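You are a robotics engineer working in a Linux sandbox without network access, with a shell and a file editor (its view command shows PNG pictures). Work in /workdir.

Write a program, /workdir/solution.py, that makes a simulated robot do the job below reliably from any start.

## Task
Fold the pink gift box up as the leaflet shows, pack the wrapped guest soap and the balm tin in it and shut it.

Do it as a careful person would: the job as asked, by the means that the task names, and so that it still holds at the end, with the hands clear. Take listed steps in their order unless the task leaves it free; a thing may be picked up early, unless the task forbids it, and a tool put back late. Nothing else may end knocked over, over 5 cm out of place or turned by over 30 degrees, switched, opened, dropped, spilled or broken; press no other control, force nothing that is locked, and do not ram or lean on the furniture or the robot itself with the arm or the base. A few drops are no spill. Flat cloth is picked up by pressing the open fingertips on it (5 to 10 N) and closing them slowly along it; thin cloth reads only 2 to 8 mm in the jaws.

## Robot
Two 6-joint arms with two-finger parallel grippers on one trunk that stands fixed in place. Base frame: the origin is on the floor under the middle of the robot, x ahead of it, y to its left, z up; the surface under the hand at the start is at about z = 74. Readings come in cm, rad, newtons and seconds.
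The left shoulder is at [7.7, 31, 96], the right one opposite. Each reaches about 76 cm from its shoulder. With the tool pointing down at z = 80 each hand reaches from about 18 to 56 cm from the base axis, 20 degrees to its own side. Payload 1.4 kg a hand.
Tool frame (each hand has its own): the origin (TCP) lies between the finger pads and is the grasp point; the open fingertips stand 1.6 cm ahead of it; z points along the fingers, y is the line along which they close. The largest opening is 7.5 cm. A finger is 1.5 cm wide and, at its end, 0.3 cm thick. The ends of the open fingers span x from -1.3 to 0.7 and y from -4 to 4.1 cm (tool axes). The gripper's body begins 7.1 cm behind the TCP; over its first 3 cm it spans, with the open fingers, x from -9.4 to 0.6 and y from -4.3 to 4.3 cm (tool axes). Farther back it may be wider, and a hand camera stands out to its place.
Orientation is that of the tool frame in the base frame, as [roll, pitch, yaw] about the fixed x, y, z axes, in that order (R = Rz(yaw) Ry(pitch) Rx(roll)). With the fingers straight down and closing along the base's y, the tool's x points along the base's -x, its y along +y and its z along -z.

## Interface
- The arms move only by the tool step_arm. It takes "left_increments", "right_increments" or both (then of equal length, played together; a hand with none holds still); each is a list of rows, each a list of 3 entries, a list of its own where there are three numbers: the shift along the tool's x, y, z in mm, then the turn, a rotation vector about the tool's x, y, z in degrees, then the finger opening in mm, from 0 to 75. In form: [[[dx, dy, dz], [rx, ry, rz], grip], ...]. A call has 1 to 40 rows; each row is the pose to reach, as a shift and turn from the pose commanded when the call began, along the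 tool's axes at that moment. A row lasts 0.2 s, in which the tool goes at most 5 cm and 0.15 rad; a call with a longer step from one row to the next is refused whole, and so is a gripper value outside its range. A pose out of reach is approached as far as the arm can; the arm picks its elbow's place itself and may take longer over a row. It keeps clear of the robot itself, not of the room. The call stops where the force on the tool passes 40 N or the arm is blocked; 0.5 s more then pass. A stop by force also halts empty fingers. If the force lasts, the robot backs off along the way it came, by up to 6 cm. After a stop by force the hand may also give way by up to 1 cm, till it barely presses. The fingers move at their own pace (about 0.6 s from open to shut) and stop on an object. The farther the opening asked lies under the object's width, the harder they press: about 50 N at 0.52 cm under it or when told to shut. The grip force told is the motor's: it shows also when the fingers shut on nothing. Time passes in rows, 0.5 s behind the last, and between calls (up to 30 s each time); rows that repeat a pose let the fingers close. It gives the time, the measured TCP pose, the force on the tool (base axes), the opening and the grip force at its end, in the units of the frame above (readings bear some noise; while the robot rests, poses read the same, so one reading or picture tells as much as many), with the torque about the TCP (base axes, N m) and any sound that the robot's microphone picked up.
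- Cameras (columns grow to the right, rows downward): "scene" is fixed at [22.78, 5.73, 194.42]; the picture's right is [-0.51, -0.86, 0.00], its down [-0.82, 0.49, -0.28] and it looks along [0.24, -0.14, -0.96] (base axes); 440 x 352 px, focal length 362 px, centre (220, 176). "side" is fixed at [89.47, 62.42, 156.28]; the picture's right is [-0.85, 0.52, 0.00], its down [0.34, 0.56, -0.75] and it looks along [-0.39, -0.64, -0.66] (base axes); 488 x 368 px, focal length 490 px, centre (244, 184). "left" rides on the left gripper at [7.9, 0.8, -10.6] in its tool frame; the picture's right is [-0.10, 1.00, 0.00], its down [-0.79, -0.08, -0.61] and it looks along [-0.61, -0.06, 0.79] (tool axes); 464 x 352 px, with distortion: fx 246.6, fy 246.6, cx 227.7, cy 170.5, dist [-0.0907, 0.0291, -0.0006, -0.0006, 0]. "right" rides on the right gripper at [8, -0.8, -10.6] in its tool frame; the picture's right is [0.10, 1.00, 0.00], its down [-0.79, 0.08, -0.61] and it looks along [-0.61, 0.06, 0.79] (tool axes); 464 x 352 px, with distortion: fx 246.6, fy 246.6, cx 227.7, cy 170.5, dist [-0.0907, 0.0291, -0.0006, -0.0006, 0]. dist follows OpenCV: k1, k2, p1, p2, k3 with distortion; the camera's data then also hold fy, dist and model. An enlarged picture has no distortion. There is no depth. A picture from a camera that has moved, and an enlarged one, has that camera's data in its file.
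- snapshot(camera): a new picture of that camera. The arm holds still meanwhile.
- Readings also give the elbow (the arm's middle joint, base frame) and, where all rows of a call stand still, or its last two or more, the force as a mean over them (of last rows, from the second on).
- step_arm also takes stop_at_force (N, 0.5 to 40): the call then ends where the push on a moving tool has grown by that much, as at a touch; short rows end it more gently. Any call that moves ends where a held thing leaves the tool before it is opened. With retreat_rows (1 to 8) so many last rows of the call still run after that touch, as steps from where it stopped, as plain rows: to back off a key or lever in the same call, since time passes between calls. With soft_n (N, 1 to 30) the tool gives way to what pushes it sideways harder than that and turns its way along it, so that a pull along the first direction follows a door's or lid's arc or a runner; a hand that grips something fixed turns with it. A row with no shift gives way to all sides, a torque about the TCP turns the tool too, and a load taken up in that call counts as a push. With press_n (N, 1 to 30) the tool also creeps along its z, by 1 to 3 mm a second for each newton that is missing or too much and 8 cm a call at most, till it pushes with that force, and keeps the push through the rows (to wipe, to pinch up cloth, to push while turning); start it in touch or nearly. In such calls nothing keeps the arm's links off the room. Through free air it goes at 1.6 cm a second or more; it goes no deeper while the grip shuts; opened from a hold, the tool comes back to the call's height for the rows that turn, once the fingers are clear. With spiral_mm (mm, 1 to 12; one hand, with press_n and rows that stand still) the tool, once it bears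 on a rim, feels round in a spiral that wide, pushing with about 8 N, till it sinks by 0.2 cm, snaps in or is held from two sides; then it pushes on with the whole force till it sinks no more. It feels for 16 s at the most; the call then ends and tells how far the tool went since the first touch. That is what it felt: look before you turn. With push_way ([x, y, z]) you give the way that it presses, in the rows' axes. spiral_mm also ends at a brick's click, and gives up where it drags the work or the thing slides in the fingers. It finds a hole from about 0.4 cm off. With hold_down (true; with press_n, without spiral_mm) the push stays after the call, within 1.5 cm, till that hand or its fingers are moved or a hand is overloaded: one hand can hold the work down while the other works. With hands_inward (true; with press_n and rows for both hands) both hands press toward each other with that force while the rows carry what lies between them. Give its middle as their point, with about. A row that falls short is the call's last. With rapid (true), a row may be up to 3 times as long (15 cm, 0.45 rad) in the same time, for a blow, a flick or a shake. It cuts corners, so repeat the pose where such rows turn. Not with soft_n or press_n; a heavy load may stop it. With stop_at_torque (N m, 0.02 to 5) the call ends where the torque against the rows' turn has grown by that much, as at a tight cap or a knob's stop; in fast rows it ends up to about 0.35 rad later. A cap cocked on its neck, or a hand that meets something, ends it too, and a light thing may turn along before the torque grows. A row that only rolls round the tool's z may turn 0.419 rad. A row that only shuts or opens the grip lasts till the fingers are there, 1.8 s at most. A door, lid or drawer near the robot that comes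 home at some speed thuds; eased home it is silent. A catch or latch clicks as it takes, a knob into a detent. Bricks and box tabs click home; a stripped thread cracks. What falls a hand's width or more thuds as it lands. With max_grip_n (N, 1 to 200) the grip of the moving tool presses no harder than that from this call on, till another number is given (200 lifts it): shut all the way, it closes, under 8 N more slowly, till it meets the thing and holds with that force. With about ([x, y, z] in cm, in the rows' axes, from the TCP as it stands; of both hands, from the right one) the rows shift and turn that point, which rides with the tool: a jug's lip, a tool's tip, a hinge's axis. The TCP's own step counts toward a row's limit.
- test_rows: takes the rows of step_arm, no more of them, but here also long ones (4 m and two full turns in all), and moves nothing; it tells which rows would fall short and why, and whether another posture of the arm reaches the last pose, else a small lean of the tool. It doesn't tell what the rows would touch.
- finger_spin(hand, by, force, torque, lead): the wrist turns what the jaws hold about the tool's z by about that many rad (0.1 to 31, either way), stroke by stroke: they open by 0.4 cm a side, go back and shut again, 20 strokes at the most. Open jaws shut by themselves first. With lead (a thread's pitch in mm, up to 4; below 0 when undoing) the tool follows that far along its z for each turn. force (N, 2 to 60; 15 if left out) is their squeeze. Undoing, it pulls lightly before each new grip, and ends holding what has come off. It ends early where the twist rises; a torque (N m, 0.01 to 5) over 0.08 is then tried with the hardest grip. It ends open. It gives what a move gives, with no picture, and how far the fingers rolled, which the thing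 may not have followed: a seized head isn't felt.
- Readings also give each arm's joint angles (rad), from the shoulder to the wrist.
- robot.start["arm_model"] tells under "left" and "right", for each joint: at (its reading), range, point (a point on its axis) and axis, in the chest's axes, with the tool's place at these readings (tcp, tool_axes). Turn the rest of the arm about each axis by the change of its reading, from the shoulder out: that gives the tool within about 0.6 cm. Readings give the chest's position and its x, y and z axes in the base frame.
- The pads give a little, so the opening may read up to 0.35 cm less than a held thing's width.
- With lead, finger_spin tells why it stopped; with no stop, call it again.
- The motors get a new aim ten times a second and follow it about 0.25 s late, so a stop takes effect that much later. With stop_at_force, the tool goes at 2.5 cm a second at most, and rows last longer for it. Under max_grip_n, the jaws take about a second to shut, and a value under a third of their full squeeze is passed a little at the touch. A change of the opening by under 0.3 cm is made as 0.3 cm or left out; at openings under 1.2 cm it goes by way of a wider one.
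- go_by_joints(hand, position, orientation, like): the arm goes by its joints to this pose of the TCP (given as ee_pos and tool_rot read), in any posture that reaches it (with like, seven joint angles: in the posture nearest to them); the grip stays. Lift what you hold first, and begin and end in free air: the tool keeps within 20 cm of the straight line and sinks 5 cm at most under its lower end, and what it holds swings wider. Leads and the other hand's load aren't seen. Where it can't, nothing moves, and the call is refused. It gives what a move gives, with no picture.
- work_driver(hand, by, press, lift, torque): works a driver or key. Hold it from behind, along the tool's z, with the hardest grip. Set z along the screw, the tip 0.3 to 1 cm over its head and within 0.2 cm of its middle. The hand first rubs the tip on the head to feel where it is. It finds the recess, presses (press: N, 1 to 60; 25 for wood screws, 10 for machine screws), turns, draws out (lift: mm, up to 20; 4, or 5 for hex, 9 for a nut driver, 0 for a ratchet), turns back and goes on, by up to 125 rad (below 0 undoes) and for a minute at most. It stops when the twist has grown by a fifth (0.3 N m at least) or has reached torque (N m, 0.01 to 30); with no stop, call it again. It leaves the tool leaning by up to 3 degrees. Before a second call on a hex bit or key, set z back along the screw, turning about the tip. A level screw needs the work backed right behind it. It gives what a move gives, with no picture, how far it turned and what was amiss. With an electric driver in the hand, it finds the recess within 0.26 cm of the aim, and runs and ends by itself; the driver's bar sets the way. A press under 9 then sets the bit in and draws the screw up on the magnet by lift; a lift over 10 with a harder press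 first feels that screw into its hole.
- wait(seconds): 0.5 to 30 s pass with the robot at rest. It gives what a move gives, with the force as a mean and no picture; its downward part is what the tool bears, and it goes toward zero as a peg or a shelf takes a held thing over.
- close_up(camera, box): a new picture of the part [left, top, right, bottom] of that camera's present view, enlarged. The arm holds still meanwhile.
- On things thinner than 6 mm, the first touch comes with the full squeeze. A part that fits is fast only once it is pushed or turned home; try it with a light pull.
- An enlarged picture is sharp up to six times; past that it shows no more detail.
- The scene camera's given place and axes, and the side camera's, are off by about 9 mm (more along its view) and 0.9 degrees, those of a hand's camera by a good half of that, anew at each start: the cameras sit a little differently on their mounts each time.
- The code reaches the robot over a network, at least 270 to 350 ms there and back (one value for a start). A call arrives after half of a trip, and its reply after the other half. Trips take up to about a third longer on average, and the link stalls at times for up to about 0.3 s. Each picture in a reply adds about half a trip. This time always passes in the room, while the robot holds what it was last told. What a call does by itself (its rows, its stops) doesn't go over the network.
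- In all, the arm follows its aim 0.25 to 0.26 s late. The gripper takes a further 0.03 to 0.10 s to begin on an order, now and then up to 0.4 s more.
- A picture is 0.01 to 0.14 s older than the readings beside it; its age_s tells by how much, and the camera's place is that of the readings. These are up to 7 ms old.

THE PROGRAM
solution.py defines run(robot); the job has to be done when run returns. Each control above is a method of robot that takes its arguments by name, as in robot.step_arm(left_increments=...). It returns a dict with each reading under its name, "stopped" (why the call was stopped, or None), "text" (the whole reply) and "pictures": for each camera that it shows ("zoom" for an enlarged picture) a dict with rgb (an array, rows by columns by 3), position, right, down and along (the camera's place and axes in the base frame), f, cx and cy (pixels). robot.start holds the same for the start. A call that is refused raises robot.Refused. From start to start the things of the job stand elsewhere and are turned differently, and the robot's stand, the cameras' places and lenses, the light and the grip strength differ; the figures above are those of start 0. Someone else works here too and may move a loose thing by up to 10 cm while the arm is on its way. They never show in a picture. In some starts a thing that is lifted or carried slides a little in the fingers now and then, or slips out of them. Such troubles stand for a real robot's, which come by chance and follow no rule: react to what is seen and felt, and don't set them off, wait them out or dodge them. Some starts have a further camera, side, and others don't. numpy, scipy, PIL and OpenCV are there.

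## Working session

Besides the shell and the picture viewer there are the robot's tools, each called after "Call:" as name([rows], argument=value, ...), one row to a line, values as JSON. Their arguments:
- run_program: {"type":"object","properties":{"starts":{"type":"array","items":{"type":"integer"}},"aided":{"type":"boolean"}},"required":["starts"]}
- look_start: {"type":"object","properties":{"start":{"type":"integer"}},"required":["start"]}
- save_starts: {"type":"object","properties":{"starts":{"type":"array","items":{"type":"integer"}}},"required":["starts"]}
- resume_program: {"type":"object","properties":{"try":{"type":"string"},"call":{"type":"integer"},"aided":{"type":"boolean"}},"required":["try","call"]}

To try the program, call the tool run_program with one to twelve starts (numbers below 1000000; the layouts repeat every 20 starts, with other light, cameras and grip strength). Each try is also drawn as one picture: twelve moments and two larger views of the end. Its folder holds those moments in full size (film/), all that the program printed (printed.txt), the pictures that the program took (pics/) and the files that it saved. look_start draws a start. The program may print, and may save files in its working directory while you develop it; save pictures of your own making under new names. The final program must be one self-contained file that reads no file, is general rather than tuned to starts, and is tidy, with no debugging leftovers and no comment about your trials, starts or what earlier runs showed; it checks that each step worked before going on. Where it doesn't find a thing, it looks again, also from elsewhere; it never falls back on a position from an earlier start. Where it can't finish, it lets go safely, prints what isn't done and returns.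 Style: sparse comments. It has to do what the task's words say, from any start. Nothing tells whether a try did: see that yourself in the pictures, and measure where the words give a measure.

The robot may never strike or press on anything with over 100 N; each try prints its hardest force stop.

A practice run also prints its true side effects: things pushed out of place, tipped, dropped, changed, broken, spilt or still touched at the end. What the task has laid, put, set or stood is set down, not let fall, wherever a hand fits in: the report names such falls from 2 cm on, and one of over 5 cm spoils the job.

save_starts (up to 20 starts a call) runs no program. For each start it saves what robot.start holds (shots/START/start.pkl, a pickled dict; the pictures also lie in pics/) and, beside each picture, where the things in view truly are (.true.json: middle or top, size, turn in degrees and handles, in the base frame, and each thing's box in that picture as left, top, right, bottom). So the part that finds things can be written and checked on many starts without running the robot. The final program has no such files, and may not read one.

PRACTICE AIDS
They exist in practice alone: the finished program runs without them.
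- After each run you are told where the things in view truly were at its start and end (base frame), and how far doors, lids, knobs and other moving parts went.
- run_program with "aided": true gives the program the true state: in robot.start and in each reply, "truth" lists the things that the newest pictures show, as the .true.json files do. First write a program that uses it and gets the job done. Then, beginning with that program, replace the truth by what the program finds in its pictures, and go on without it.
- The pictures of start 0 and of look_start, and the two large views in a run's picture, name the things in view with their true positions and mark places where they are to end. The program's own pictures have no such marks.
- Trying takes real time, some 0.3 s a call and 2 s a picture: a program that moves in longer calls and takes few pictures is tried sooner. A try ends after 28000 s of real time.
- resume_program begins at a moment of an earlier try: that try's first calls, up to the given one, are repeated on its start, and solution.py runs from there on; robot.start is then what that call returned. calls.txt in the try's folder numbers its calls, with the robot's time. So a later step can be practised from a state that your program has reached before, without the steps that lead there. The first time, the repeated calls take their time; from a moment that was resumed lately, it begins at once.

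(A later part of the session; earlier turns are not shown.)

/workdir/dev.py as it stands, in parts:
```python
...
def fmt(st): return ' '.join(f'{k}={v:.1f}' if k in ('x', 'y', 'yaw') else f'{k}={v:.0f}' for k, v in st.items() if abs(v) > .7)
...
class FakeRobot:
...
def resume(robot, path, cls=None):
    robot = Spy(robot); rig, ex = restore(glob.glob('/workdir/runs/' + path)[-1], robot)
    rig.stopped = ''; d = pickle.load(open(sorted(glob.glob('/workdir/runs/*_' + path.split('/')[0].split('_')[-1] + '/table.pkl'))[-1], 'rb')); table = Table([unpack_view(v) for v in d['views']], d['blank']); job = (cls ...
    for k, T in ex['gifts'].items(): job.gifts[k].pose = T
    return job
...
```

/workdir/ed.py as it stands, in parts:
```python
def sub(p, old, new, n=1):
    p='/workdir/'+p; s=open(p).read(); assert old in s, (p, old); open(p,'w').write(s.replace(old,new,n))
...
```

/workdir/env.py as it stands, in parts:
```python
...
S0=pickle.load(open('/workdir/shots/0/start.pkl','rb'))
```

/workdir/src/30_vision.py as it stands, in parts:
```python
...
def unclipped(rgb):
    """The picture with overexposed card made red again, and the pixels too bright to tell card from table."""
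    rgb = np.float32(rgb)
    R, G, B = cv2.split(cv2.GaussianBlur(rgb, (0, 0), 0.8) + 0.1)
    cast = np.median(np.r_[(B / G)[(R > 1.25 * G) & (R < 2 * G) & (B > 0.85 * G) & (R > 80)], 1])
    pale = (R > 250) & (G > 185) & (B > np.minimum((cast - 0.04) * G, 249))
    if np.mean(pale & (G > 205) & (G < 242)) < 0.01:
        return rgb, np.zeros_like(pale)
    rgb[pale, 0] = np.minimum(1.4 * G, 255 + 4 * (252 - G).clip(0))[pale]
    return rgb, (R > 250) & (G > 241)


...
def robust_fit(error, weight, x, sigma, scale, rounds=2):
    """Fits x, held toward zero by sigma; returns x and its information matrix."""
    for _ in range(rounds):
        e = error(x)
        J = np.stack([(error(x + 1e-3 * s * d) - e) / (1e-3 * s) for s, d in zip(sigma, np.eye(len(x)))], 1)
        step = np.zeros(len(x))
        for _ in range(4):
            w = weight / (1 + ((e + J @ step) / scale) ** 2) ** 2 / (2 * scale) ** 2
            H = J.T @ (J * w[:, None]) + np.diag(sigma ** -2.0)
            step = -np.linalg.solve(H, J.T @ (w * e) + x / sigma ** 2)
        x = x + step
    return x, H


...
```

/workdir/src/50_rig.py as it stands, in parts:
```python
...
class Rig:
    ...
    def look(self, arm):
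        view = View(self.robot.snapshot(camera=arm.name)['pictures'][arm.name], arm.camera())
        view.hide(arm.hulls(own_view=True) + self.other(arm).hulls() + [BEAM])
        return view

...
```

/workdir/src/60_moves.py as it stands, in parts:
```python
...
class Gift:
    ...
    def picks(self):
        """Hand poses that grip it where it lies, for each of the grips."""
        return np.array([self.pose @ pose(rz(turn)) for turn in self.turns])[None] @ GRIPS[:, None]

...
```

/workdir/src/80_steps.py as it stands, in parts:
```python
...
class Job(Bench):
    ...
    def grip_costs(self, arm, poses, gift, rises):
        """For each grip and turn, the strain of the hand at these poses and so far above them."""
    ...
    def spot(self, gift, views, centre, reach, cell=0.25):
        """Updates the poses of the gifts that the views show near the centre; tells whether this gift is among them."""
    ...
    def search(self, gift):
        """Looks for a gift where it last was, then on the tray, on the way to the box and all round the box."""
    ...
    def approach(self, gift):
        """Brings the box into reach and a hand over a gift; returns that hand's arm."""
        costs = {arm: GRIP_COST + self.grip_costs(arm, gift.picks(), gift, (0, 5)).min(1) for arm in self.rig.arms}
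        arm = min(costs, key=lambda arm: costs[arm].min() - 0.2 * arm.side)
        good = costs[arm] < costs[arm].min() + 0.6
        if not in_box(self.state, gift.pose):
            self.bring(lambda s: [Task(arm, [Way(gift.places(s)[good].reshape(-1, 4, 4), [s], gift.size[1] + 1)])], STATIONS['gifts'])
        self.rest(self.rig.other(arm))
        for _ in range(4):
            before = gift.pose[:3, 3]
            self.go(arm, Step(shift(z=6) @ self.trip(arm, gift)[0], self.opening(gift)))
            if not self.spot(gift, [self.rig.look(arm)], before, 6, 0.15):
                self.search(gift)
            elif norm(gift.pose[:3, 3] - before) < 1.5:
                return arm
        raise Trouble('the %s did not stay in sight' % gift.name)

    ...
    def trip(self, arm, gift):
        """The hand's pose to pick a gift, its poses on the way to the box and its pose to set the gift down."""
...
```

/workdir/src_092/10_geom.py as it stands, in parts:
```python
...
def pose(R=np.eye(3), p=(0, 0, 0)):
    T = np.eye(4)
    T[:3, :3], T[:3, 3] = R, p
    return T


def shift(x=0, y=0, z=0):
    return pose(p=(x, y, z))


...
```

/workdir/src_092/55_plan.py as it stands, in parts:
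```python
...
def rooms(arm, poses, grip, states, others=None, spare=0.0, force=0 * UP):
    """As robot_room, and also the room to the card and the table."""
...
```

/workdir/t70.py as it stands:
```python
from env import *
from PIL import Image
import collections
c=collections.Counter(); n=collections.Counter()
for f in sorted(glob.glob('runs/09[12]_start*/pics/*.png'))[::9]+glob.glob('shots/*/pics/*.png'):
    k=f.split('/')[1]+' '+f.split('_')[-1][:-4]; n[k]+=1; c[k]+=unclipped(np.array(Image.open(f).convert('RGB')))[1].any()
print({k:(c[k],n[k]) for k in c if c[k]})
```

View /workdir/v/a.png

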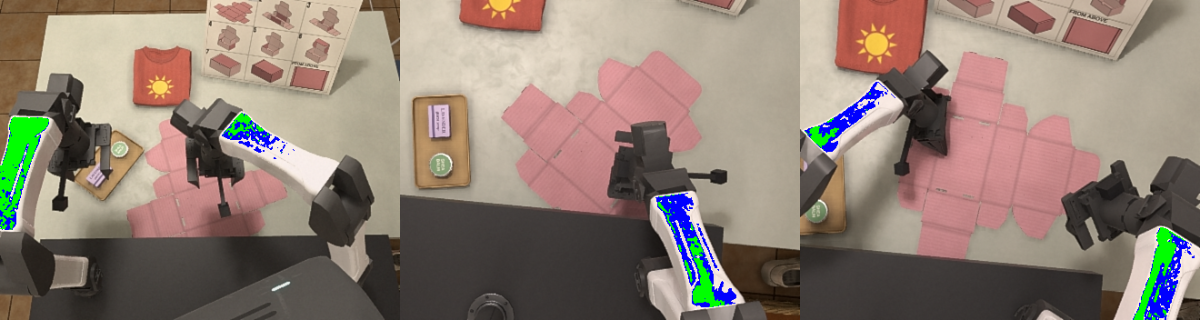

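```bash
cd /workdir; export OMP_NUM_THREADS=1 OPENBLAS_NUM_THREADS=1; python - <<'E'
from ed import *
p='src/30_vision.py'
sub(p,'''    if np.mean(pale & (G > 205) & (G < 242)) < 0.01:
''','''    if min(np.mean(pale & (G < 210)), np.mean(pale & (G > 210) & (G < 242))) < 0.004:
''')
p='src/80_steps.py'
sub(p,'''        for _ in range(4):
            before = gift.pose[:3, 3]''','''        for attempt in range(4):
            before = gift.pose[:3, 3]''')
sub(p,'''            if not self.spot(gift, [self.rig.look(arm)], before, 6, 0.15):
                self.search(gift)
''','''            if not self.spot(gift, [self.rig.look(arm)], before, 6, 0.15) and attempt < 2:
                self.search(gift)
''')
E
python t70.py; for s in 22 33 38 29; do ./lg.py "092:$s" - 230 | cut -c1-230; done | grep -v "^$" | head -230
```

```text
{'092_start34 left': (np.int64(1), 4), '092_start39 left': (np.int64(3), 3)}
== 092_start22
cal x=26.8 y=-5.1 yaw=-2.6 gauge [-0.76 -0.46 0 0 0 0.02] n 45 raise_wall back drag [37 -12 -100]  => x=28.1 y=-14.5 yaw=-25.8 [n58]
drag [37 -12 -100]  => x=34.1 y=-20.3 yaw=-59.0 [n74]
drag [37 -12 -100] err89 tR+73  => x=33.8 y=-12.5 yaw=-95.4 [n89]
r1.0/2.0 ~0>0 lag1.6  => [n131]
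raise_wall back r1.0/2.0 ~2>0 lag1.5  => [n173]
raise_wall back r1.1/2.0 ~2>0 lag1.5  => [n213]
raise_wall back drag [37 -21 -100]  => x=36.1 y=-19.0 yaw=-101.5 [n228]
r0.9/1.3 ~97>43 lag1.0  => back=43 lid=6 [n269]
crease_wall back drag [37 -12 -100]  => back=38 x=37.2 y=-13.0 yaw=-97.5 [n283]
r1.1/0.1 ~138>138 lag0.5 143 lag0.4 ~147/5>148/-9 lag0.6 ~155>90 lag1.0  => back=90 lid=-8 tuck=-1 beL=-26 beR=-26 y=-12.0 [n327]
raise_wall front drag [41 -16 -62]  => back=82 x=39.5 y=-14.6 yaw=-67.0 [n343]
r0.3/0.6 ~98>49 lag1.2  => front=48 [n386]
crease_wall front r1.1/0.9 ~136>136 lag1.0 141 lag1.2 ~145>85 lag1.2  => front=85 feL=-6 feR=-6 y=-16.0 yaw=-64.5 [n420]
fold_ear front earL carry [38 -21 0]  => back=79 x=38.5 y=-20.4 yaw=0.4 [n435]
r1.0/1.4 ~167>88 lag1.0  => feL=87 feR=-4 [n462]
fold_ear back earL carry [36 -21 0]  => x=37.3 y=-20.7 [n479]
r0.9/0.4 ~172>94 lag1.0  => front=82 back=77 beL=93 [n508]
fold_ear front earR r1.1/1.3 ~164>90 lag0.8  => front=86 feR=85 [n536]
fold_ear back earR carry [32 -18 12]  => x=33.4 y=-18.1 yaw=11.3 [n553]
r0.6/0.1 ~172>99 lag0.8  => back=68 beR=92 [n583]
raise_side outerL carry [38 -21 0]  => back=71 x=38.0 y=-20.8 yaw=1.5 [n599]
r1.6/1.2 ~91>45 lag0.7  => oL=45 tL=4 [n639]
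roll_side innerL carry [36 -15 0]  => x=36.5 y=-15.1 [n654]
r0.9/0.5 ~44/4/1>44/4/1 lag0.8 ~90/85/80>90/85/80 lag1.4 [687]>> heard: click, click  => front=89 back=90 lid=-7 feL=90 beL=90 oL=90 tL=81 iL=98 [n698]
lock_side topL  => tL=91 iL=89 [n718]
raise_side outerR r0.5/0.4 ~0>0 lag1.0  => y=-14.3 yaw=3.8 [n760]
raise_side outerR r0.6/0.4 ~90>45 lag1.1  => oR=44 tR=1 y=-13.6 yaw=7.1 [n802]
roll_side innerR r1.0/0.6 ~90/81/86>90/81/86 lag1.0 [832]>> heard: click, click  => feR=90 beR=90 oR=90 tR=81 iR=98 [n842]
lock_side topR  => tR=91 iR=89 [n860]
pack tin spot [0.4 -0.1] spot [0.2 -0.1]  => [n888]
spot [0 0]  => [n900]
pack soap spot [0.3 -0.1] spot [0.4 -0.2]  => x=37.0 yaw=8.5 [n929]
spot [-0.1 0] spot [0 -0]  => [n942]
fold_wing wingL r1.2/1.8 1 lag0.3 ~103>52 lag0.8  => wL=52 [n970]
fold_wing wingL r1.4/1.5 ~172>93 lag1.0  => lid=-10 wL=90 [n996]
fold_wing wingR carry [42 -8 -12] err1013 yaw-1.5  => x=41.6 y=-8.4 yaw=-11.1 [n1013]
r0.7/1.7 0 lag0.2 ~103>52 lag0.5 err1040 yaw-1.4  => wR=52 [n1040]
fold_wing wingR r1.7/1.5 ~163>96 lag0.5  => wR=85 [n1068]
lower_lid lid carry [40 -14 0]  => x=40.4 y=-13.5 yaw=1.1 [n1085]
r1.1/0.4 ~85/5>47/2 lag0.7  => back=91 lid=47 tuck=2 wR=88 [n1112]
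crease_tuck tuck r0.8/1.3 ~78/79>47/53 lag0.7 err1143 wR+17  => back=89 tuck=53 [n1143]
tuck_in tuck r1.0/1.9 ~62/117>74/101 lag1.5 91/88 92/88 92/88 92/88 92/88 lag2.5 err1175 wR+16  => front=89 lid=92 tuck=88 x=40.0 [n1175]
press_lid lid ~92/88>92/88 lag0.7 err1193 wR+16  => [n1193]
 => 
== 092_start33
cal x=32.6 y=-29.1 yaw=25.8 gauge [-0.53 0.29 0 0 0 -0.02] n 49 raise_wall back drag [39 -24 -100]  => x=36.3 y=-27.4 yaw=-10.5 [n64]
drag [39 -24 -100]  => x=37.8 y=-27.8 yaw=-54.8 [n80]
drag [39 -24 -100]  => x=38.6 y=-25.1 yaw=-92.3 [n97]
drag [39 -24 -100]  => x=38.9 y=-24.2 yaw=-103.1 [n114]
r0.2/2.5 ~99>44 lag0.6  => back=44 lid=3 [n155]
crease_wall back drag [35 -24 -88]  => back=39 x=35.9 y=-23.7 yaw=-87.4 [n170]
drag [35 -24 -88]  => [n184]
r0.8/-0.2 ~136>136 lag0.6 141 lag0.3 ~144/3>144/-7 lag0.6 ~150>87 lag0.6  => back=87 lid=-6 tuck=-1 beL=-14 beR=-14 y=-21.2 [n233]
raise_wall front drag [37 -19 -74]  => back=83 x=36.2 y=-19.4 yaw=-77.1 [n247]
drag [37 -19 -74]  => yaw=-75.4 [n264]
r0.2/0.3 ~90>44 lag0.7  => front=44 back=79 y=-19.8 yaw=-77.1 [n304]
crease_wall front r0.6/0.8 ~138>138 lag0.9 142 lag0.6 ~145>86 lag0.9  => front=86 feL=-7 feR=-7 x=36.9 y=-22.7 yaw=-80.5 [n337]
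fold_ear front earL carry [38 -27 0]  => back=75 x=38.1 y=-27.0 yaw=-0.4 [n356]
r1.2/1.4 ~172>89 lag0.8  => feL=89 feR=-4 [n386]
fold_ear back earL r0.7/0.3 ~172>93 lag1.2 err416 front-9  => back=69 beL=91 [n416]
fold_ear front earR r0.9/1.1 ~159>84 lag0.6  => feR=82 [n444]
fold_ear back earR carry [32 -21 12]  => x=32.6 y=-21.0 yaw=11.5 [n460]
r0.6/-0.0 ~172>95 lag0.9  => back=63 beR=91 [n490]
raise_side outerL carry [34 -30 0]  => x=33.7 y=-29.7 yaw=0.7 [n509]
r0.7/1.3 ~90>45 lag0.7  => oL=45 tL=5 [n550]
roll_side innerL carry [42 -18 12]  => back=67 x=41.9 y=-18.3 yaw=12.0 [n568]
r0.5/0.1 ~44/5/1>44/5/1 lag0.7 ~90/80/87>90/80/87 lag1.4 [600]>> heard: click, click  => front=89 back=88 oL=90 tL=82 iL=97 [n612]
lock_side topL  => tL=93 iL=86 [n632]
raise_side outerR carry [38 -21 0]  => x=38.6 y=-20.8 yaw=1.1 [n650]
r0.4/0.5 ~90>45 lag0.8  => lid=-8 feR=85 oR=45 tR=3 [n692]
roll_side innerR r0.8/0.6 ~90/81/86>90/81/86 lag1.0 [711]>> stopped in row 3 (left hand): the force on the tool passed its limit at 40 N (the readings are from after the [713]>> heard: click, click  => feR=90 oR=90 tR=82 iR=97 x=4
lock_side topR  => tR=90 iR=89 [n745]
pack tin spot [-0.1 -0.1] carry [36 -12 0]  => x=36.1 y=-12.9 yaw=-0.9 [n766]
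spot [-0.1 -0.1] !! back off  => wL=-1 x=35.6 y=-13.9 [n788]
pack tin spot [-0.1 -0.1] spot [-0.1 -0.1] [803]>> stopped in row 4 (left hand): the force on the tool passed its limit at 40 N (the readings are from after the !! back off  => yaw=-2.2 [n815]
pack tin spot [-0.1 -0.1] spot [-0.1 -0.1]  => [n847]
spot [-0.1 -0.1]  => [n859]
pack soap spot [0 -0.2] spot [0 -0.2]  => [n887]
spot [-0.2 0.1] spot [0.1 -0.1]  => [n902]
fold_wing wingL r1.0/1.7 0 lag0.1 ~104>52 lag0.5  => wL=52 [n932]
fold_wing wingL r2.0/1.4 ~172>93 lag0.8  => wL=90 [n958]
fold_wing wingR r0.6/1.6 -1 lag0.2 ~103>52 lag0.5  => wR=52 [n985]
fold_wing wingR r0.9/1.4 ~168>93 lag0.5  => wR=87 [n1011]
lower_lid lid r1.0/0.6 MOVED [-0.2 0.2 -2.8] err [0 -0.1 -0.2] ~-16/-2>-16/-2 lag1.4  => tL=95 iL=85 x=34.2 y=-13.4 yaw=-11.6 [n1039]
lower_lid lid r0.9/0.7 ~4/25>4/25 lag2.1  => lid=-1 tuck=25 x=33.9 yaw=-13.2 [n1066]
lower_lid lid carry [40 -20 0]  => x=39.6 y=-20.0 yaw=-0.4 [n1084]
r0.7/0.6 ~85/37>47/26 lag0.6  => lid=47 wR=88 [n1113]
crease_tuck tuck r0.9/0.7 ~65/93>47/54 lag1.7  => back=89 tuck=54 [n1143]
tuck_in tuck r0.9/1.6 ~64/118>80/98 lag2.0 92/88 92/88 92/88 92/88 92/88 lag3.0 err1175 wR-18  => back=91 lid=92 tuck=88 x=40.5 yaw=1.1 [n1175]
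press_lid lid ~92/88>92/88 lag0.6 err1192 wR-18  => [n1192]
 => 
== 092_start38
cal x=25.7 y=-18.2 yaw=-35.2 gauge [0.15 -0.04 0 0 0 0.01] n 41 raise_wall back drag [39 -15 -100]  => x=36.3 y=-20.3 yaw=-72.0 [n54]
drag [39 -15 -100]  => x=38.1 y=-15.1 yaw=-97.4 [n69]
r0.9/2.2 ~98>43 lag0.6  => back=43 lid=5 [n110]
crease_wall back r1.1/0.7 ~137>137 lag0.7 142 lag0.4 ~146/5>146/-8 lag0.6 ~152>89 lag1.2  => back=89 lid=-7 tuck=-1 beL=-21 beR=-21 y=-13.3 [n157]
raise_wall front drag [41 -16 -74]  => back=79 x=40.7 y=-16.8 yaw=-71.2 [n173]
r0.2/0.8 ~1>1 [193]>> stopped in row 2 (right hand): the force on the tool passed its limit at 40 N (the readings are from after the 1 lag0.4 !! back off  => [n205]
raise_wall front r0.4/0.9 ~94>46 lag1.5  => front=46 [n246]
crease_wall front r1.2/0.8 ~136>136 lag0.8 142 lag0.7 ~146>85 lag0.9  => front=85 feL=-7 feR=-7 y=-18.4 yaw=-74.6 [n280]
fold_ear front earL carry [38 -21 0]  => x=38.7 y=-20.7 yaw=-0.5 [n295]
r1.1/1.4 ~172>90 lag0.7  => feL=90 feR=-4 [n323]
fold_ear back earL r0.4/0.0 ~172>96 lag1.1  => front=83 back=75 beL=91 [n353]
fold_ear front earR r1.1/1.3 ~159>86 lag0.8  => front=86 feR=82 [n381]
fold_ear back earR carry [34 -15 12]  => x=34.8 y=-15.5 yaw=11.9 [n399]
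r0.3/0.0 ~165>93 lag0.5  => back=65 beR=86 [n429]
raise_side outerL carry [38 -21 0]  => x=37.9 y=-21.0 yaw=0.3 [n448]
r1.4/1.4 ~91>45 lag0.7  => oL=45 tL=5 [n489]
roll_side innerL carry [36 -15 0]  => x=36.4 y=-15.5 [n504]
r0.7/0.4 ~44/5/1>44/5/1 lag0.6 ~90/85/79>90/85/79 lag1.7 [538]>> heard: click, click err549 beL+16  => front=89 back=89 oL=90 tL=81 iL=98 [n549]
lock_side topL  => tL=91 iL=89 [n568]
raise_side outerR r0.5/0.5 ~90>45 lag0.8  => lid=-8 feR=85 wR=-2 oR=44 [n608]
roll_side innerR r0.8/0.7 ~90/86/80>90/86/80 lag1.1 [633]>> heard: click, click  => feR=90 beR=90 oR=90 tR=81 iR=98 [n643]
lock_side topR  => tR=91 iR=88 [n662]
pack tin spot [0.2 -0.1] spot [0.1 -0.1]  => [n691]
spot [-0.2 -0]  => [n702]
pack soap spot [0.2 0] spot [0.2 0]  => x=36.3 yaw=-0.0 [n728]
spot [0 0] spot [0 -0.1]  => [n742]
fold_wing wingL r1.0/1.7 1 lag0.0 ~103>52 lag0.9  => wL=52 [n770]
fold_wing wingL r1.1/1.4 ~172>92 lag0.7  => wL=90 [n798]
fold_wing wingR carry [42 -8 -12]  => x=41.6 y=-8.5 yaw=-11.5 [n817]
r0.7/1.7 -1 lag0.3 ~102>51 lag0.5  => wR=51 [n845]
fold_wing wingR r1.5/1.5 ~165>92 lag0.3  => wR=86 [n874]
lower_lid lid r1.0/0.8 ~84/4>47/2 lag0.5  => back=91 lid=47 tuck=2 wR=88 [n902]
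crease_tuck tuck r1.1/1.0 ~66/89>47/53 lag0.7  => back=89 tuck=53 [n931]
tuck_in tuck r0.7/1.6 ~62/118>76/100 lag1.5 91/88 92/88 92/88 92/88 92/88 lag2.7 err962 wL-14  => back=91 lid=92 tuck=88 [n962]
press_lid lid ~92/88>92/88 lag0.9  => [n977]
 => 
== 092_start29
cal x=28.2 y=-14.9 gauge [-0.62 0.01 0 0 0 0.02] n 49 raise_wall back drag [39 -15 -100]  => x=30.9 y=-20.7 yaw=-46.8 [n62]
drag [39 -15 -100]  => x=33.3 yaw=-66.4 [n76]
drag [39 -15 -100]  => x=36.5 y=-14.9 yaw=-94.6 [n91]
r1.3/2.1 ~98>43 lag0.6  => back=43 lid=4 [n132]
crease_wall back r1.3/0.7 ~138>138 lag0.7 143 lag0.4 ~148/4>148/-10 lag0.7 ~155>90 lag1.2  => back=90 lid=-10 tuck=-1 beL=-27 beR=-27 y=-12.7 [n178]
raise_wall front drag [41 -16 -74]  => back=84 x=38.6 y=-14.8 yaw=-77.5 [n196]
drag [41 -16 -74]  => x=40.0 y=-15.5 yaw=-74.1 [n210]
r0.0/0.4 ~93>45 lag1.0  => front=45 [n251]
crease_wall front r0.9/0.7 ~139>139 lag0.9 143 lag1.0 ~146>86 lag1.1  => front=86 feL=-7 feR=-7 y=-17.1 [n284]
fold_ear front earL carry [38 -21 0]  => back=81 x=38.1 y=-20.6 yaw=-0.8 [n300]
r1.0/1.4 ~172>90 lag0.7  => feL=90 feR=-5 [n328]
fold_ear back earL carry [36 -21 0]  => x=37.2 yaw=0.6 [n346]
r0.7/0.4 ~172>95 lag1.1  => front=82 back=78 beL=91 [n376]
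fold_ear front earR r1.1/1.3 ~165>89 lag0.9  => front=86 feR=85 [n404]
fold_ear back earR carry [32 -18 12]  => x=32.9 y=-18.2 yaw=10.5 [n419]
r0.8/0.1 ~172>102 lag0.6  => back=66 beR=92 [n450]
raise_side outerL carry [38 -21 0]  => back=68 x=38.1 y=-20.8 yaw=0.2 [n465]
r1.3/1.3 ~90>45 lag0.6  => oL=45 tL=6 [n505]
roll_side innerL carry [36 -15 0]  => x=36.7 y=-15.4 [n521]
r0.7/0.4 ~44/6/1>44/6/1 lag0.7 ~90/82/85>90/82/85 lag1.6 [553]>> heard: click, click  => front=90 back=91 beL=90 oL=90 tL=82 iL=98 [n563]
lock_side topL  => tL=91 iL=88 [n581]
raise_side outerR r0.6/0.8 ~90>45 lag1.0  => lid=-11 wR=-2 oR=45 tR=3 [n623]
roll_side innerR r0.8/0.8 ~90/83/83>90/83/83 lag1.1 [650]>> heard: click, click  => back=89 lid=-9 feR=90 beR=90 oR=90 tR=81 iR=98 [n661]
lock_side topR  => tR=90 iR=89 [n680]
pack tin spot [0.1 0] spot [0.3 0]  => [n709]
spot [-0.1 0.1]  => [n721]
pack soap spot [0.1 -0.1] spot [0.1 0.1]  => [n748]
spot [0 -0] spot [-0.1 0.2]  => [n761]
fold_wing wingL r0.8/1.7 0 lag0.5 ~104>52 lag0.7  => wL=52 [n787]
fold_wing wingL r1.4/1.4 ~172>94 lag0.9  => wL=90 [n812]
fold_wing wingR carry [40 -11 -12]  => x=39.6 y=-11.4 yaw=-11.5 [n828]
r0.6/1.7 -1 lag0.2 ~103>52 lag0.4  => wR=52 [n856]
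fold_wing wingR r1.4/1.4 ~166>95 lag0.4  => wR=87 [n885]
lower_lid lid r1.1/0.7 ~85/4>47/2 lag0.3 err912 wL+16  => back=91 lid=47 tuck=2 [n912]
crease_tuck tuck r0.7/1.3 ~77/82>48/53 lag0.8  => back=89 tuck=53 [n941]
tuck_in tuck r1.2/1.6 ~66/121>70/98 lag1.3 72/101 76/103 76/104 77/107 74/112 lag2.5  => front=88 lid=68 tuck=102 x=35.9 [n971]
press_lid lid ~88/92>91/88 lag0.8  => front=89 back=91 lid=91 tuck=88 [n989]
 => 
```

```bash
cd /workdir; cat runs/092_start33/printed.txt | cut -c1-400; cat runs/092_start38/printed.txt | cut -c1-300; cat tq.sh; echo; grep -A3 "^# pack tin" runs/092_start33/log.txt | cut -c1-260 | head -12;  awk '$1>=770 && $1<=808' runs/092_start33/trace.txt | grep step_arm | sed -E 's/step_arm (x=[^ ]+ y=[^ ]+ )(yaw=[^ ]+)?[^|]*/\1\2/' | cut -c1-190
```

```text
Trying again, as the tin was not held
Trying again, as a move was cut short
DONE None t=2987 n=1195 cpu=1044 {('pack', 'tin'): 3, ('fold_wing', 'wingL'): 2, ('fold_wing', 'wingR'): 2, ('lower_lid', 'lid'): 3}
Trying again, as a move was cut short
DONE None t=2200 n=979 cpu=566 {('raise_wall', 'front'): 2, ('fold_wing', 'wingL'): 2, ('fold_wing', 'wingR'): 2}
#!/bin/sh
# tq.sh RUN a b side(L/R) hand(left/right)
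python3 - "$@" <<'P'
import sys,re,glob
d=glob.glob('/workdir/runs/'+sys.argv[1]+'*')[0]; a,b=int(sys.argv[2]),int(sys.argv[3]); keys=sys.argv[4].split(','); hand=sys.argv[5]
for l in open(d+'/trace.txt'):
    n=int(l.split()[0])
    if a<=n<=b:
        head=l.split('|')[0].replace('back ear','be').replace('front ear','fe'); v=dict(re.findall(r'(\w+)=(\S+)',head))
        h=[p for p in l.split('|') if p.strip().startswith(hand)][0].strip()[len(hand):]
        print(n,' '.join(f'{k[:2]}{v.get(k,0)}' for k in keys),re.sub(' +',' ',h))
P

# pack tin spot [-0.1 -0.1] carry [ 36. -12.   0.] 
  => x=36.1 y=-12.9 yaw=-0.9 [n766 t2029]
spot [-0.1 -0.1] 
  !! back off 
--
# pack tin spot [-0.1 -0.1] spot [-0.1 -0.1]  [803]>> stopped in row 4 (left hand): the force on the tool passed its limit at 40 N (the readings are from after the  
  !! back off 
  => yaw=-2.2 [n815 t2128]
# pack tin spot [-0.1 -0.1] spot [-0.1 -0.1] 
  =>  [n847 t2193]
spot [-0.1 -0.1] 
  =>  [n859 t2207]
770 2045 x=36.8 y=-12.6 | soap [36.8  8.2 75.4] -23 |  tin [45.5  4.5 75.3] -23 | left w7.20 g0 [45.7  5.5 82.7] | right w7.49 g0 [ 33.2 -48.2  96.2]
773 2048 x=36.8 y=-12.6 | soap [36.8  8.2 75.4] -23 |  tin [45.5  4.5 75.3] -23 | left w7.20 g0 [45.6  5.4 80.3] | right w7.49 g0 [ 33.2 -48.2  96.2]
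774 2051 x=36.8 y=-12.8 | soap [36.8  8.2 75.4] -23 |  tin [45.5  4.5 75.3] -23 | left w7.20 g0 [46.6  4.6 78.6] | right w7.49 g0 [ 33.2 -48.2  96.2]
775 2055 x=36.5 y=-13.5 | soap [36.8  8.2 75.4] -23 |  tin [45.5  4.5 75.3] -23 | left w0.00 g0 [46.7  4.8 77.9] | right w7.49 g0 [ 33.2 -48.2  96.2]
776 2057 x=36.5 y=-13.5 | soap [36.8  8.2 75.4] -23 |  tin [45.5  4.5 75.3] -23 | left w0.00 g0 [46.7  4.8 77.9] | right w7.49 g0 [ 33.2 -48.2  96.2]
777 2058 x=36.5 y=-13.5 | soap [36.8  8.2 75.4] -23 |  tin [45.5  4.5 75.3] -23 | left w0.00 g0 [46.7  4.8 77.9] | right w7.49 g0 [ 33.2 -48.2  96.2]
778 2059 x=36.6 y=-13.6 | soap [36.8  8.2 75.4] -23 |  tin [45.5  4.5 75.3] -23 | left w0.00 g0 [46.8  4.7 77.8] | right w7.49 g0 [ 33.2 -48.2  96.2]
779 2063 x=36.3 y=-13.6 | soap [36.8  8.2 75.4] -23 |  tin [45.5  4.5 75.3] -23 | left w0.00 g0 [47.4  8.4 86.3] | right w7.49 g0 [ 33.2 -48.2  96.2]
780 2065 x=36.3 y=-13.6 | soap [36.8  8.2 75.4] -23 |  tin [45.5  4.5 75.3] -23 | left w0.00 g0 [47.4  8.4 86.3] | right w7.49 g0 [ 33.2 -48.2  96.2]
781 2066 x=36.3 y=-13.6 | soap [36.8  8.2 75.4] -23 |  tin [45.5  4.5 75.3] -23 | left w0.00 g0 [47.4  8.4 86.3] | right w7.49 g0 [ 33.2 -48.2  96.2]
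783 2072 x=36.3 y=-13.6 | soap [36.8  8.2 75.4] -23 |  tin [45.5  4.5 75.3] -23 | left w0.00 g0 [47.4  8.4 86.4] | right w7.49 g0 [ 29.4 -28.9 102.1]
784 2076 x=36.3 y=-13.6 | soap [36.8  8.2 75.4] -23 |  tin [45.5  4.5 75.3] -23 | left w7.46 g0 [ 31.6   1.8 101.4] | right w7.49 g0 [ 29.4 -28.9 102.1]
785 2078 x=36.3 y=-13.6 | soap [36.8  8.2 75.4] -23 |  tin [45.5  4.5 75.3] -23 | left w7.46 g0 [ 31.3   1.5 101.3] | right w7.49 g0 [ 29.4 -28.9 102.1]
789 2083 x=36.3 y=-13.6 | soap [36.8  8.2 75.4] -23 |  tin [45.5  4.5 75.3] -23 | left w7.46 g0 [39.6 10.3 90.8] | right w7.49 g0 [ 29.4 -28.9 102.1]
790 2084 x=36.3 y=-13.6 | soap [36.8  8.2 75.4] -23 |  tin [45.5  4.5 75.3] -23 | left w7.46 g0 [39.6 10.4 90.4] | right w7.49 g0 [ 29.4 -28.9 102.1]
793 2090 x=36.3 y=-13.6 | soap [36.8  8.2 75.4] -23 |  tin [45.5  4.5 75.3] -23 | left w7.46 g0 [39.6 10.5 90.4] | right w7.49 g0 [ 33.2 -48.   96. ]
794 2091 x=36.3 y=-13.6 | soap [36.8  8.2 75.4] -23 |  tin [45.5  4.5 75.3] -23 | left w7.46 g0 [39.6 10.5 90.4] | right w7.49 g0 [ 33.5 -48.3  96.2]
795 2096 x=36.3 y=-13.6 | soap [36.8  8.2 75.4] -23 |  tin [45.5  4.5 75.3] -23 | left w7.18 g0 [43.1  9.1 90. ] | right w7.49 g0 [ 33.4 -48.4  96.2]
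796 2099 x=36.3 y=-13.6 | soap [36.8  8.2 75.4] -23 |  tin [45.5  4.5 75.3] -23 | left w7.18 g0 [44.9  5.  82.6] | right w7.49 g0 [ 33.4 -48.4  96.2]
799 2103 x=36.2 y=-13.8 yaw=-0.9| soap [36.8  8.2 75.4] -23 |  tin [45.5  4.5 75.3] -23 | left w7.15 g0 [46.2  4.4 82. ] | right w7.49 g0 [ 33.4 -48.4  96.2]
800 2104 x=36.2 y=-13.8 | soap [36.8  8.2 75.4] -23 |  tin [45.5  4.5 75.3] -23 | left w7.15 g0 [46.3  4.2 81.8] | right w7.49 g0 [ 33.4 -48.4  96.2]
801 2105 x=36.2 y=-13.8 | soap [36.8  8.2 75.4] -23 |  tin [45.5  4.5 75.3] -23 | left w7.15 g0 [46.4  4.2 81.7] | right w7.49 g0 [ 33.4 -48.4  96.2]
802 2106 x=36.2 y=-13.9 | soap [36.8  8.2 75.4] -23 |  tin [45.5  4.5 75.3] -23 | left w7.15 g0 [46.5  4.3 81.5] | right w7.49 g0 [ 33.4 -48.4  96.2]
803 2108 x=36.2 y=-13.9 yaw=-1.4| soap [36.8  8.2 75.4] -23 |  tin [45.5  4.5 75.3] -23 | left w7.18 g0 [43.9  5.3 76.4] | right w7.49 g0 [ 33.4 -48.3  96.2]
804 2110 x=36.2 y=-13.9 yaw=-1.4| soap [36.8  8.2 75.4] -23 |  tin [45.5  4.5 75.3] -23 | left w7.18 g0 [43.6  5.6 76.2] | right w7.49 g0 [ 33.4 -48.4  96.2]
805 2114 x=36.2 y=-13.9 yaw=-1.4| soap [36.8  8.2 75.4] -23 |  tin [45.5  4.5 75.3] -23 | left w7.18 g0 [42.8 11.1 83.5] | right w7.49 g0 [ 33.4 -48.4  96.2]
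806 2116 x=36.2 y=-13.9 yaw=-1.4| soap [36.8  8.2 75.4] -23 |  tin [45.5  4.5 75.3] -23 | left w7.18 g0 [42.8 11.1 83.5] | right w7.49 g0 [ 33.4 -48.4  96.2]
807 2117 x=36.2 y=-13.9 yaw=-1.4| soap [36.8  8.2 75.4] -23 |  tin [45.5  4.5 75.3] -23 | left w7.18 g0 [42.8 11.1 83.5] | right w7.49 g0 [ 33.4 -48.4  96.2]
```

```bash
cd /workdir; sed -n 110,140p src/60_moves.py; sed -n 168,316p src/60_moves.py
```

```text
        point = apply(E, (out, 0, 0.05)) + rise * UP
        turns = [(flip, lean, tilt) for flip in (-1, 1) for lean in leans for tilt in np.atleast_1d(tilts)]
        poses = [pose(level @ rx(lean) @ ry(tilt) @ rz(90 * flip) @ DOWN, point) @ shift(y=flip * grip / 2)
                 for flip, lean, tilt in turns]
        return Way(poses, [{**folds, name: angle + 4 if angle > 10 else -5}], grip,
                   [(E[:3, :3] @ (-inward, 0, up), point)], 20, [0.001 * (abs(lean) - tilt) for _, lean, tilt in turns])

    free, some, steep = range(-40, 41, 10), (-10, 0, 10), (55,) if name == 'front' else (46, 54)
    grab, slant = 3.0 + 0.85 * weight, 4.0
    seat = [way(0, 1.5, slant), way(0, 1.5, slant, 0, -2.5), way(0, 1, slant, 2, -2.5), way(0, -0.3, slant, grab, -2.5)]
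    if state[name] > 10:
        ways = [way(0, 2.5, steep, leans=some, rise=2)] + [way(0, out, steep, push, -1.5, some) for out, push in ((2, 0), (-0.4, 2.5))]
    else:
        ways = [way(0, 1.5, slant, rise=2), *seat, way(0, -0.4, 22, grab, -2), way(0, -0.4, 40, grab, -2), way(0, -0.2, 40, 0, -1),
                way(0, 1.5, 36, rise=0.4), way(0, 1.5, 20, rise=0.4), *seat]
        ways += [way(0, -0.4, tilts, grab, -2, some) for tilts in (22, 38, steep)]
    ways += [way(4, -1.2, steep, grab + 0.4 * weight, weight / 2, some)]
    rest = rest_after(top)
    for a in np.arange(20, top + 1, 20):
        ways.append(way(a, -1.8, steep if a < 30 else (38, 46, 54), 0.7 * weight * max(0, 1.3 - a / 60), weight, free))
    ways += [way((top + rest) / 2, -1.8, (38, 46, 54), 0, weight / 2, free),
             way(rest - 3, -1.8, (30, 38, 46, 54), leans=free), way(rest - 3, 1.5, (30, 38, 46, 54), leans=free)]
    ways[-1].states = ways[-2].states = [{**state, name: rest}]
    return ways


def bearing(state, spot):
    """The way to press on a spot: on top of a wall it leans inward, lest the box tip."""
    return box_axes(state)[:3, :3] @ (0, -0.0028 * spot[1] * spot[2], -1)



def wall_grips(state, v, depth=2.0):
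    """Hand poses that pinch the front wall from above."""
    T = on_panel(state, 'front', -12.45 + depth, v) @ shift(z=CARD / 2)
    return np.array([T @ pose(ry(90) @ rz(90) @ ry(lean) @ rz(spin)) for lean in range(-45, 46, 15) for spin in (0, 180)])


def off_wall(state):
    """The shift that draws the fingers up off the front wall."""
    return shift(*-3.6 * on_panel(state, 'front', 0, 0)[:3, 0])


def pinch_way(states, vs, force):
    """Holds the box down by its front wall and keeps that upright."""
    poses = np.concatenate([wall_grips({**states[0], 'front': UPRIGHT}, v, 2.5) for v in vs])
    return Way(poses, [{**state, 'front': UPRIGHT} for state in states], 2.5, [(-force * UP, None)])


def upright_ways(state, k):
    """Stands the back wall up by a push on the wing."""
    now = state['back']
    angles = [(now, 1.5), *((a, 0) for a in np.linspace(now, 99, 4)), (93, 0), (87, 0), (87, 1.5)]
    return [poke({**state, 'back': a}, 'wing' + SIDES[k], (18.0, 10.0 * k), 0, off) for a, off in angles]


def roll_ways(state, k):
    """Rolls a raised side over its ears: one finger turns the inner wall down, the other backs the outer wall."""
    outer, top, inner = (name + SIDES[k] for name in ('outer', 'top', 'inner'))
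    B = box_axes(state) @ pose(rz(90 * k))
    level, crease = B[:3, :3], apply(B, (8.82, 0, 0))

    def way(wall, fold, load=0.0, off=0.0):
        tilt = min(62, np.interp(fold, (10, 45, 70, 95, 115, 135, 150), (62, 55, 40, 25, 12, 4, 0)) + 90 - wall)
        folds = {**state, outer: wall, top: min(90, 0.8 * fold), inner: fold - min(90, 0.8 * fold)}
        T = on_panel(folds, inner, -0.8, k * np.interp(fold, (0, 90), (19.6, 20.6)))
        point, force, inward = apply(T, (0, 0, -off)), load * T[:3, 2], on_panel(folds, outer, 0, 0)[:3, 2]
        grip = min(7.0, ((point - crease) @ inward + 0.2 + off) / cos(tilt + wall - 90))
        grip = grip if fold > 30 else np.interp(wall, (45, 90), (1, 6.5))
        backing = max(0, 26 + np.cross(point - crease, force) @ level[:, 1]) / 6.5 * (fold > 60 and load > 0)
        poses = [pose(level @ ry(tilt) @ rx(lean) @ rz(90 * flip) @ DOWN, point) @ shift(y=-flip * grip / 2)
                 for flip in (-1, 1) for lean in k * np.arange(-40, 1, 8)]
        return Way(poses, [folds if fold < 30 else {**state, outer: 0, top: 0, inner: 0}], grip,
                   [(force, point), (backing * inward, crease + 6.5 * np.cross(level[:, 1], inward))], 25)

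    now, begun = state[outer], state[top] + state[inner]
    ways = [way(now, begun, 0, 1.8), way(now, begun), way((now + 90) / 2, begun + 1, 1), way(90, begun + 7, 2.5)]
    ways += [way(90, fold, 4.2) for fold in (45, 70, 95, 115, 135, 150, 162) if fold > begun + 15]
    return ways + [astride(state, k)]


def astride(state, k, grip=1.6, rise=0.0):
    """Puts the fingers to either side of a rolled wall."""
    B = box_axes(state) @ pose(rz(90 * k), (-0.8, 8.5 * k, 2.3 + rise))
    poses = [B @ pose(rx(lean) @ rz(90 * flip) @ DOWN) for flip in (-1, 1) for lean in k * np.arange(-40, 1, 8)]
    return Way(poses, [{**state, **{name + SIDES[k]: 90 for name in ('outer', 'top', 'inner')}}], grip, turn=8)


def strip_way(state, k):
    """Presses on the top of a rolled wall, with the fingertips across it and bearing on its inner edge."""
    B, spot = box_axes(state), (-0.5, 8.3 * k, 7.25)
    poses = any_turn(apply(B, spot))
    outward = k * poses[:, :3, 0] @ B[:3, 1]
    slope = poses[:, 2, 0] * np.sign(outward)
    return Way(poses, [state], 0, [(30 * bearing(state, spot), None)], extra=1 - abs(outward) + slope ** 2 + 8 * np.maximum(0, -slope))


def rim_spots(k):
    return cuboid((-2, 0, 2), (8.5 * k,), (7.1,))


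def brush(state, v, facing, force=0.0, slope=0.0, off=0.0, yields=20):
    """Sets the side of the shut fingers against the tuck's edge; it faces, and pushes, so many degrees downward."""
    B = box_axes(state)[:3, :3]
    ends, roots = cuboid((0.6, -0.6), (-0.3, 0.3), (0,)), cuboid((0.6, -3.8), (-1.6, 1.6), (-5,))
    normal, push = (B @ ry(a)[:, 0] for a in (facing, slope))
    point = on_panel(state, 'tuck', 29.4, v)[:3, 3] - off * normal
    marks, ridges = ((TURNS @ rows.T).transpose(0, 2, 1) for rows in (0.6 * ends + 0.4 * roots, roots - ends))
    first = np.arange(len(TURNS)), np.argmax(marks @ normal, 1)
    ridge = ridges[first] @ B
    miss = abs(np.degrees(np.arctan2(ridge[:, 0], ridge[:, 2])) - facing)
    good = (miss < 8) & (abs(ridge[:, 1]) < 0.7 * ridge[:, 2])
    poses = [pose(R, point - mark) for R, mark in zip(TURNS[good], marks[first][good])]
    return Way(poses, [{**state, 'tuck': state['tuck'] + yields}], 0, [(force * push, point)], 15, 0.01 * miss[good])


def lean_ways(state, v):
    """Bends the lid back while the back wall is held down, so that it will lean away from the side walls."""
    def way(lid, force=0.0, off=0.0):
        return brush({**state, 'back': 150, 'lid': lid, 'tuck': state['tuck'] - 2 * force}, v, -40, force, -60 - lid, off, -10)

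    now = state['lid']
    return [way(now, off=2), way(now), way(-10, 1.4), way(-20, 1.6), way(-28, 1.6), way(-14, 0.5), way(-6), way(-6, off=2)]


def tuck_ways(state, v):
    """Brings the tuck down on the front wall, bends it over that wall and folds it on while the lid comes back up."""
    def way(lid, tuck, *push, **off):
        return brush({**state, 'lid': lid, 'tuck': tuck, 'wingL': 90, 'wingR': 90}, v, *push, **off)

    lid, tuck = state['lid'], state['tuck']
    ways = [way(lid, tuck, 35, off=1.5), way(lid, tuck, 35)]
    ways += [way(a, tuck + 3, 35, 2.5, 125 - a) for a in (60, 75, 86) if a > lid + 5]
    ways += [way(88, 18, 35, 6.2, 48), way(87, 36, 30, 6, 25), way(84, 56, 20, 5.3, 5), way(78, 76, 12, 4.6, 2),
             way(66, 89, 10, 4.4, 6), way(54, 94, 10, 4.4, 10), way(45, 102, 12, 4.4, 14)]
    return ways + [way(45, 85, 15, 2.2, 15), way(47, 60, 20), way(47, 50, 20, off=1.5)]


def tuck_in_ways(state, v, tilt=28):
    """One finger folds the creased tuck under the lid; the other presses the lid down till the box is shut."""
    level = box_axes(state)[:3, :3] @ rz(180)
    across = level @ ry(tilt) @ (-1, 0, 0)

    def way(lid, tuck, push=0.0, press=0.0, grip=None, off=0.0, holding=True):
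        folds = {**state, 'lid': lid, 'tuck': tuck, 'wingL': 90, 'wingR': 90}
        T, top = on_panel(folds, 'tuck', 27.3, v), on_panel(folds, 'lid', 20.3, v)
        low = apply(T, (0, 0, -0.15 - off)) if holding else apply(top, (0, 0, -0.1 - off)) - grip * across
        grip = grip or (top[:3, 3] - low) @ top[:3, 2] / (across @ top[:3, 2])
        poses = [pose(level @ ry(tilt) @ rx(lean) @ rz(90 * flip) @ DOWN, low + grip / 2 * across)
                 for flip in (-1, 1) for lean in range(-40, 41, 8)]
        return Way(poses, [folds], grip, [(push * T[:3, 2], low), (press * top[:3, 2], low + grip * across)], 12)

    lid, tuck = state['lid'], state['tuck']
    ways = [way(lid, tuck, grip=6, off=1.5), way(lid, tuck, grip=6), way(52, 72, 2.4, 0, 6), way(52, 88, 4.2, 0, 6),
            way(52, 102, 5.8, 0, 6), way(52, 114, 6.2, 0, 5.5), way(54, 115, 6.2, 1.5), way(60, 114, 6, 3), way(66, 111, 5, 4)]
    return ways + [way(lid, 95, 0, press, 7, off, False)
                   for lid, press, off in ((68, 4, 0), (80, 7, 0), (91, 10, 0), (93, 13, 0), (89, 1, 0), (88, 0, 2))]


def lid_ways(state):
    """Presses the lid home."""
    angles = [(state['lid'], 0, 1.5), (state['lid'], 0, 0)]
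    angles += [(a, force, 0) for a, force in ((76, 4), (84, 6)) if a > state['lid']]
    angles += [(92, 9, 0), (93, 12, 0), (90, 2, 0), (88, 0, 0), (88, 0, 2)]
    return [poke({**state, 'lid': a, 'tuck': 95}, 'lid', (21.8, 0), force, off, 0.5) for a, force, off in angles]


def lower_ways(state, v):
    """Brings the lid down by its tuck, wings inside, so that it stays half shut."""
    def way(lid, force=0.0, off=0.0):
        return poke({**state, 'lid': lid, 'tuck': state['tuck'] + 2 * force, 'wingL': 85, 'wingR': 85},
                    'tuck', (28.1, v), force, off)

    now = state['lid']
    ways = [way(now, off=1.5), way(now)] + [way(a, 1.8) for a in (15, 30, 45, 60, 75, 87) if a > now + 7]
    return ways + [way(70, 0.6), way(52), way(50, off=1.5)]


# ---------------------------------------------------------------- the gifts
# A gift's pose lies at the middle of its underside, with x along its length.
```

```bash
cd /workdir; export OMP_NUM_THREADS=1 OPENBLAS_NUM_THREADS=1; cat > t72.py <<'E'
from env import *
os.chdir('/tmp/mock')
for ck in sys.argv[1:]:
    job=resume(FakeRobot(S0),ck); g=job.gifts['tin']; print(ck,fmt(job.state)[:60],g.pose[:3,3],job.table.trays)
    for arm in job.rig.arms:
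        c=job.grip_costs(arm,g.picks(),g,(0,5)); print(arm.name,c.min().round(2))
    arm=job.left; pick,path,place=job.trip(arm,g)
    for r in 0,2.5,5: print(rooms(arm,(shift(z=r)@pick)[None],7.2,[job.state]).T, end='')
    print(pick[:3,:3].T.round(2).tolist())
E
python t72.py 092_start33/ck_0766.pkl 092_start33/ck_0788.pkl 092_start33/ck_0815.pkl; sed -n '/^def hand_hulls/,/^class Arm/p' src/40_arm.py; sed -n 1,18p src/40_arm.py; ls runs/092_start33/pics | grep -E "^(8[0-9][0-9]|9[0-9][0-9])_.*png" | tr '\n' ' ' | cut -c1-900; grep -E "^(76[5-9]|77[0-9]) " runs/092_start33/calls.txt | tr '\n' ';'
```

```text
092_start33/ck_0766.pkl front=90 back=90 lid=-7 tuck=-1 front earL=90 back earL=90 o [44.93  4.02 74.4 ] [array([40.43,  6.27, 74.  ])]
left 0.08
right 0.09
[[ 2.56  5.59 -2.98  0.46]][[2.43 5.54 0.38 0.65]][[2.23 5.49 1.63 2.22]][[0.11, 0.86, -0.5], [0.98, -0.17, -0.09], [-0.16, -0.48, -0.86]]
092_start33/ck_0788.pkl front=90 back=90 lid=-6 front earL=90 back earL=90 wingL=-2  [44.93  4.02 74.4 ] [array([40.43,  6.27, 74.  ])]
left 0.08
right 0.08
[[ 4.96  4.58 -1.53  1.18]][[5.03 4.59 0.36 0.6 ]][[5.05 4.59 1.62 0.53]][[-0.83, 0.26, -0.5], [0.34, 0.94, -0.09], [0.44, -0.24, -0.86]]
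092_start33/ck_0815.pkl front=90 back=90 lid=-6 tuck=-1 front earL=90 back earL=90 o [44.93  4.02 74.4 ] [array([40.43,  6.27, 74.  ])]
left 0.08
right 0.08
[[ 4.96  4.58 -1.53  1.35]][[5.03 4.59 0.36 0.9 ]][[5.05 4.59 1.62 0.77]][[-0.83, 0.26, -0.5], [0.34, 0.94, -0.09], [0.44, -0.24, -0.86]]
def hand_hulls(width):
    """Convex parts of a hand in its own axes: fingers, body, motor, stalk and camera."""
    parts = []
    for k in (-1, 1):
        rings = [cuboid((x, 0.6), (k * width / 2, k * (width / 2 + thick)), (z,))
                 for z, x, thick in ((0, -0.6, 0.3), (-5, -3.8, 1.6), (-8.7, -8.5, 2.2))]
        parts += [np.r_[rings[0], rings[1]], np.r_[rings[1], rings[2]]]
    return parts + [cuboid((-9.4, 0.6), (-4.3, 4.3), (-8.7, -12)), cuboid((-8, -0.8), (-3.6, 3.6), (-12, -19)),
                    cuboid((0, 8), (-1.3, 1.3), (-11.5, -14)), cuboid((6.5, 11), (-2.6, 2.6), (-11, -15.5))]


def hand_balls(width):
    """Balls that fill a hand, as rows of x, y, z and radius in its own axes."""
    balls = []
    for z in (-0.15, -0.9, -1.7, -2.7, -3.8, -5, -6.3, -7.6):
        r, x = (np.interp(-z, (0, 5, 8.7), values) for values in ((0.15, 0.8, 1.1), (-0.6, -3.8, -8.5)))
        balls += [(x, k * (width / 2 + r), z, r) for x in np.linspace(x + r, 0.6 - r, 2 + int(-z / 2.6)) for k in (-1, 1)]
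    balls += [(*p, 1.8) for p in cuboid((-7.8, -4.4, -1), (-2.7, 0, 2.7), (-10.4,))]
    edges = cuboid((-8.9, -6.1, -2.7, 0.1), (-3.8, 3.8), (-9.2,)), cuboid((-8.9, 0.1), (-1.35, 1.35), (-9.2,))
    balls += [(*p, 0.65) for p in np.r_[edges + (cuboid((-8.9, 0.1), (-3.8, 3.8), (-11.5,)),)]]
    balls += [(x, 0, -12.6, 1.3) for x in (1.5, 3.5, 5.5)]
    return np.array(balls + [(8.7, 0, -13, 2.3), (-4.4, 0, -14, 3.8), (-4.4, 0, -18.2, 4)])


class Arm:
# ---------------------------------------------------------------- the arms
# A hand's pose is that of the tool's axes at the middle of the fingertips.

TIP = shift(z=1.6)
BEAM = cuboid((-6, 16), (-43, 43), (82, 89.3))
TRUNK = cuboid((-6, 16), (-43, 43), (70, 89.3))
SHOULDER = cuboid((0, 12), (25, 35), (89, 103))
MAST = cuboid((-6, 8), (-6, 6), (89, 170))
BALL = cuboid((-1, 0, 1), (-1, 0, 1), (-1, 0, 1))
BALL = BALL[BALL.any(1)] / norm(BALL[BALL.any(1)], axis=1)[:, None]

# Errors of an arm: joint zeros, sag under weight, base shift and tilt, camera shift and turn.
USUAL_ERROR = np.r_[np.zeros(6), 0.001, 0.001, 0.005, 0.011, np.zeros(11)]
ERROR_SPREAD = np.r_[[0.02] * 6, 0.003, 0.003, 0.01, 0.01, [0.4] * 3, [0.005] * 2, [0.8] * 3, [0.012] * 3]
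JOINT_STIFFNESS = np.array([80, 80, 80, 10, 10, 10.0])
MOST_GIVE = 0.29


801_zoom.png 802_left.png 803_right.png 806_zoom.png 807_left.png 813_zoom.png 818_zoom.png 823_zoom.png 824_right.png 825_left.png 830_left.png 831_zoom.png 841_zoom.png 845_zoom.png 846_right.png 847_left.png 850_zoom.png 851_left.png 856_left.png 857_zoom.png 868_zoom.png 873_zoom.png 874_right.png 875_left.png 878_zoom.png 879_left.png 885_left.png 886_zoom.png 893_zoom.png 895_zoom.png 900_zoom.png 905_zoom.png 906_right.png 907_left.png 911_zoom.png 912_left.png 913_zoom.png 917_zoom.png 918_right.png 919_left.png 921_zoom.png 922_left.png 927_left.png 928_zoom.png 935_zoom.png 937_zoom.png 942_zoom.png 946_zoom.png 947_right.png 948_left.png 951_zoom.png 952_left.png 955_zoom.png 956_left.png 957_zoom.png 961_zoom.png 962_right.png 963_left.png 968_zoom.png 970_zoom.png 986_zoom.png 992_zoom.png 993_left.png 994_right.png 997_zoom.png 999_zoom.png 
765 2030.1 s snapshot;766 2030.6 s snapshot;767 2036.4 s step_arm;768 2041.8 s step_arm;769 2043.8 s step_arm;770 2045.1 s step_arm;771 2045.5 s snapshot;772 2046.1 s close_up;773 2048.3 s step_arm;774 2050.6 s step_arm;775 2055.2 s step_arm;776 2056.7 s step_arm;777 2057.7 s step_arm;778 2059.4 s step_arm;779 2063.2 s step_arm;
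```

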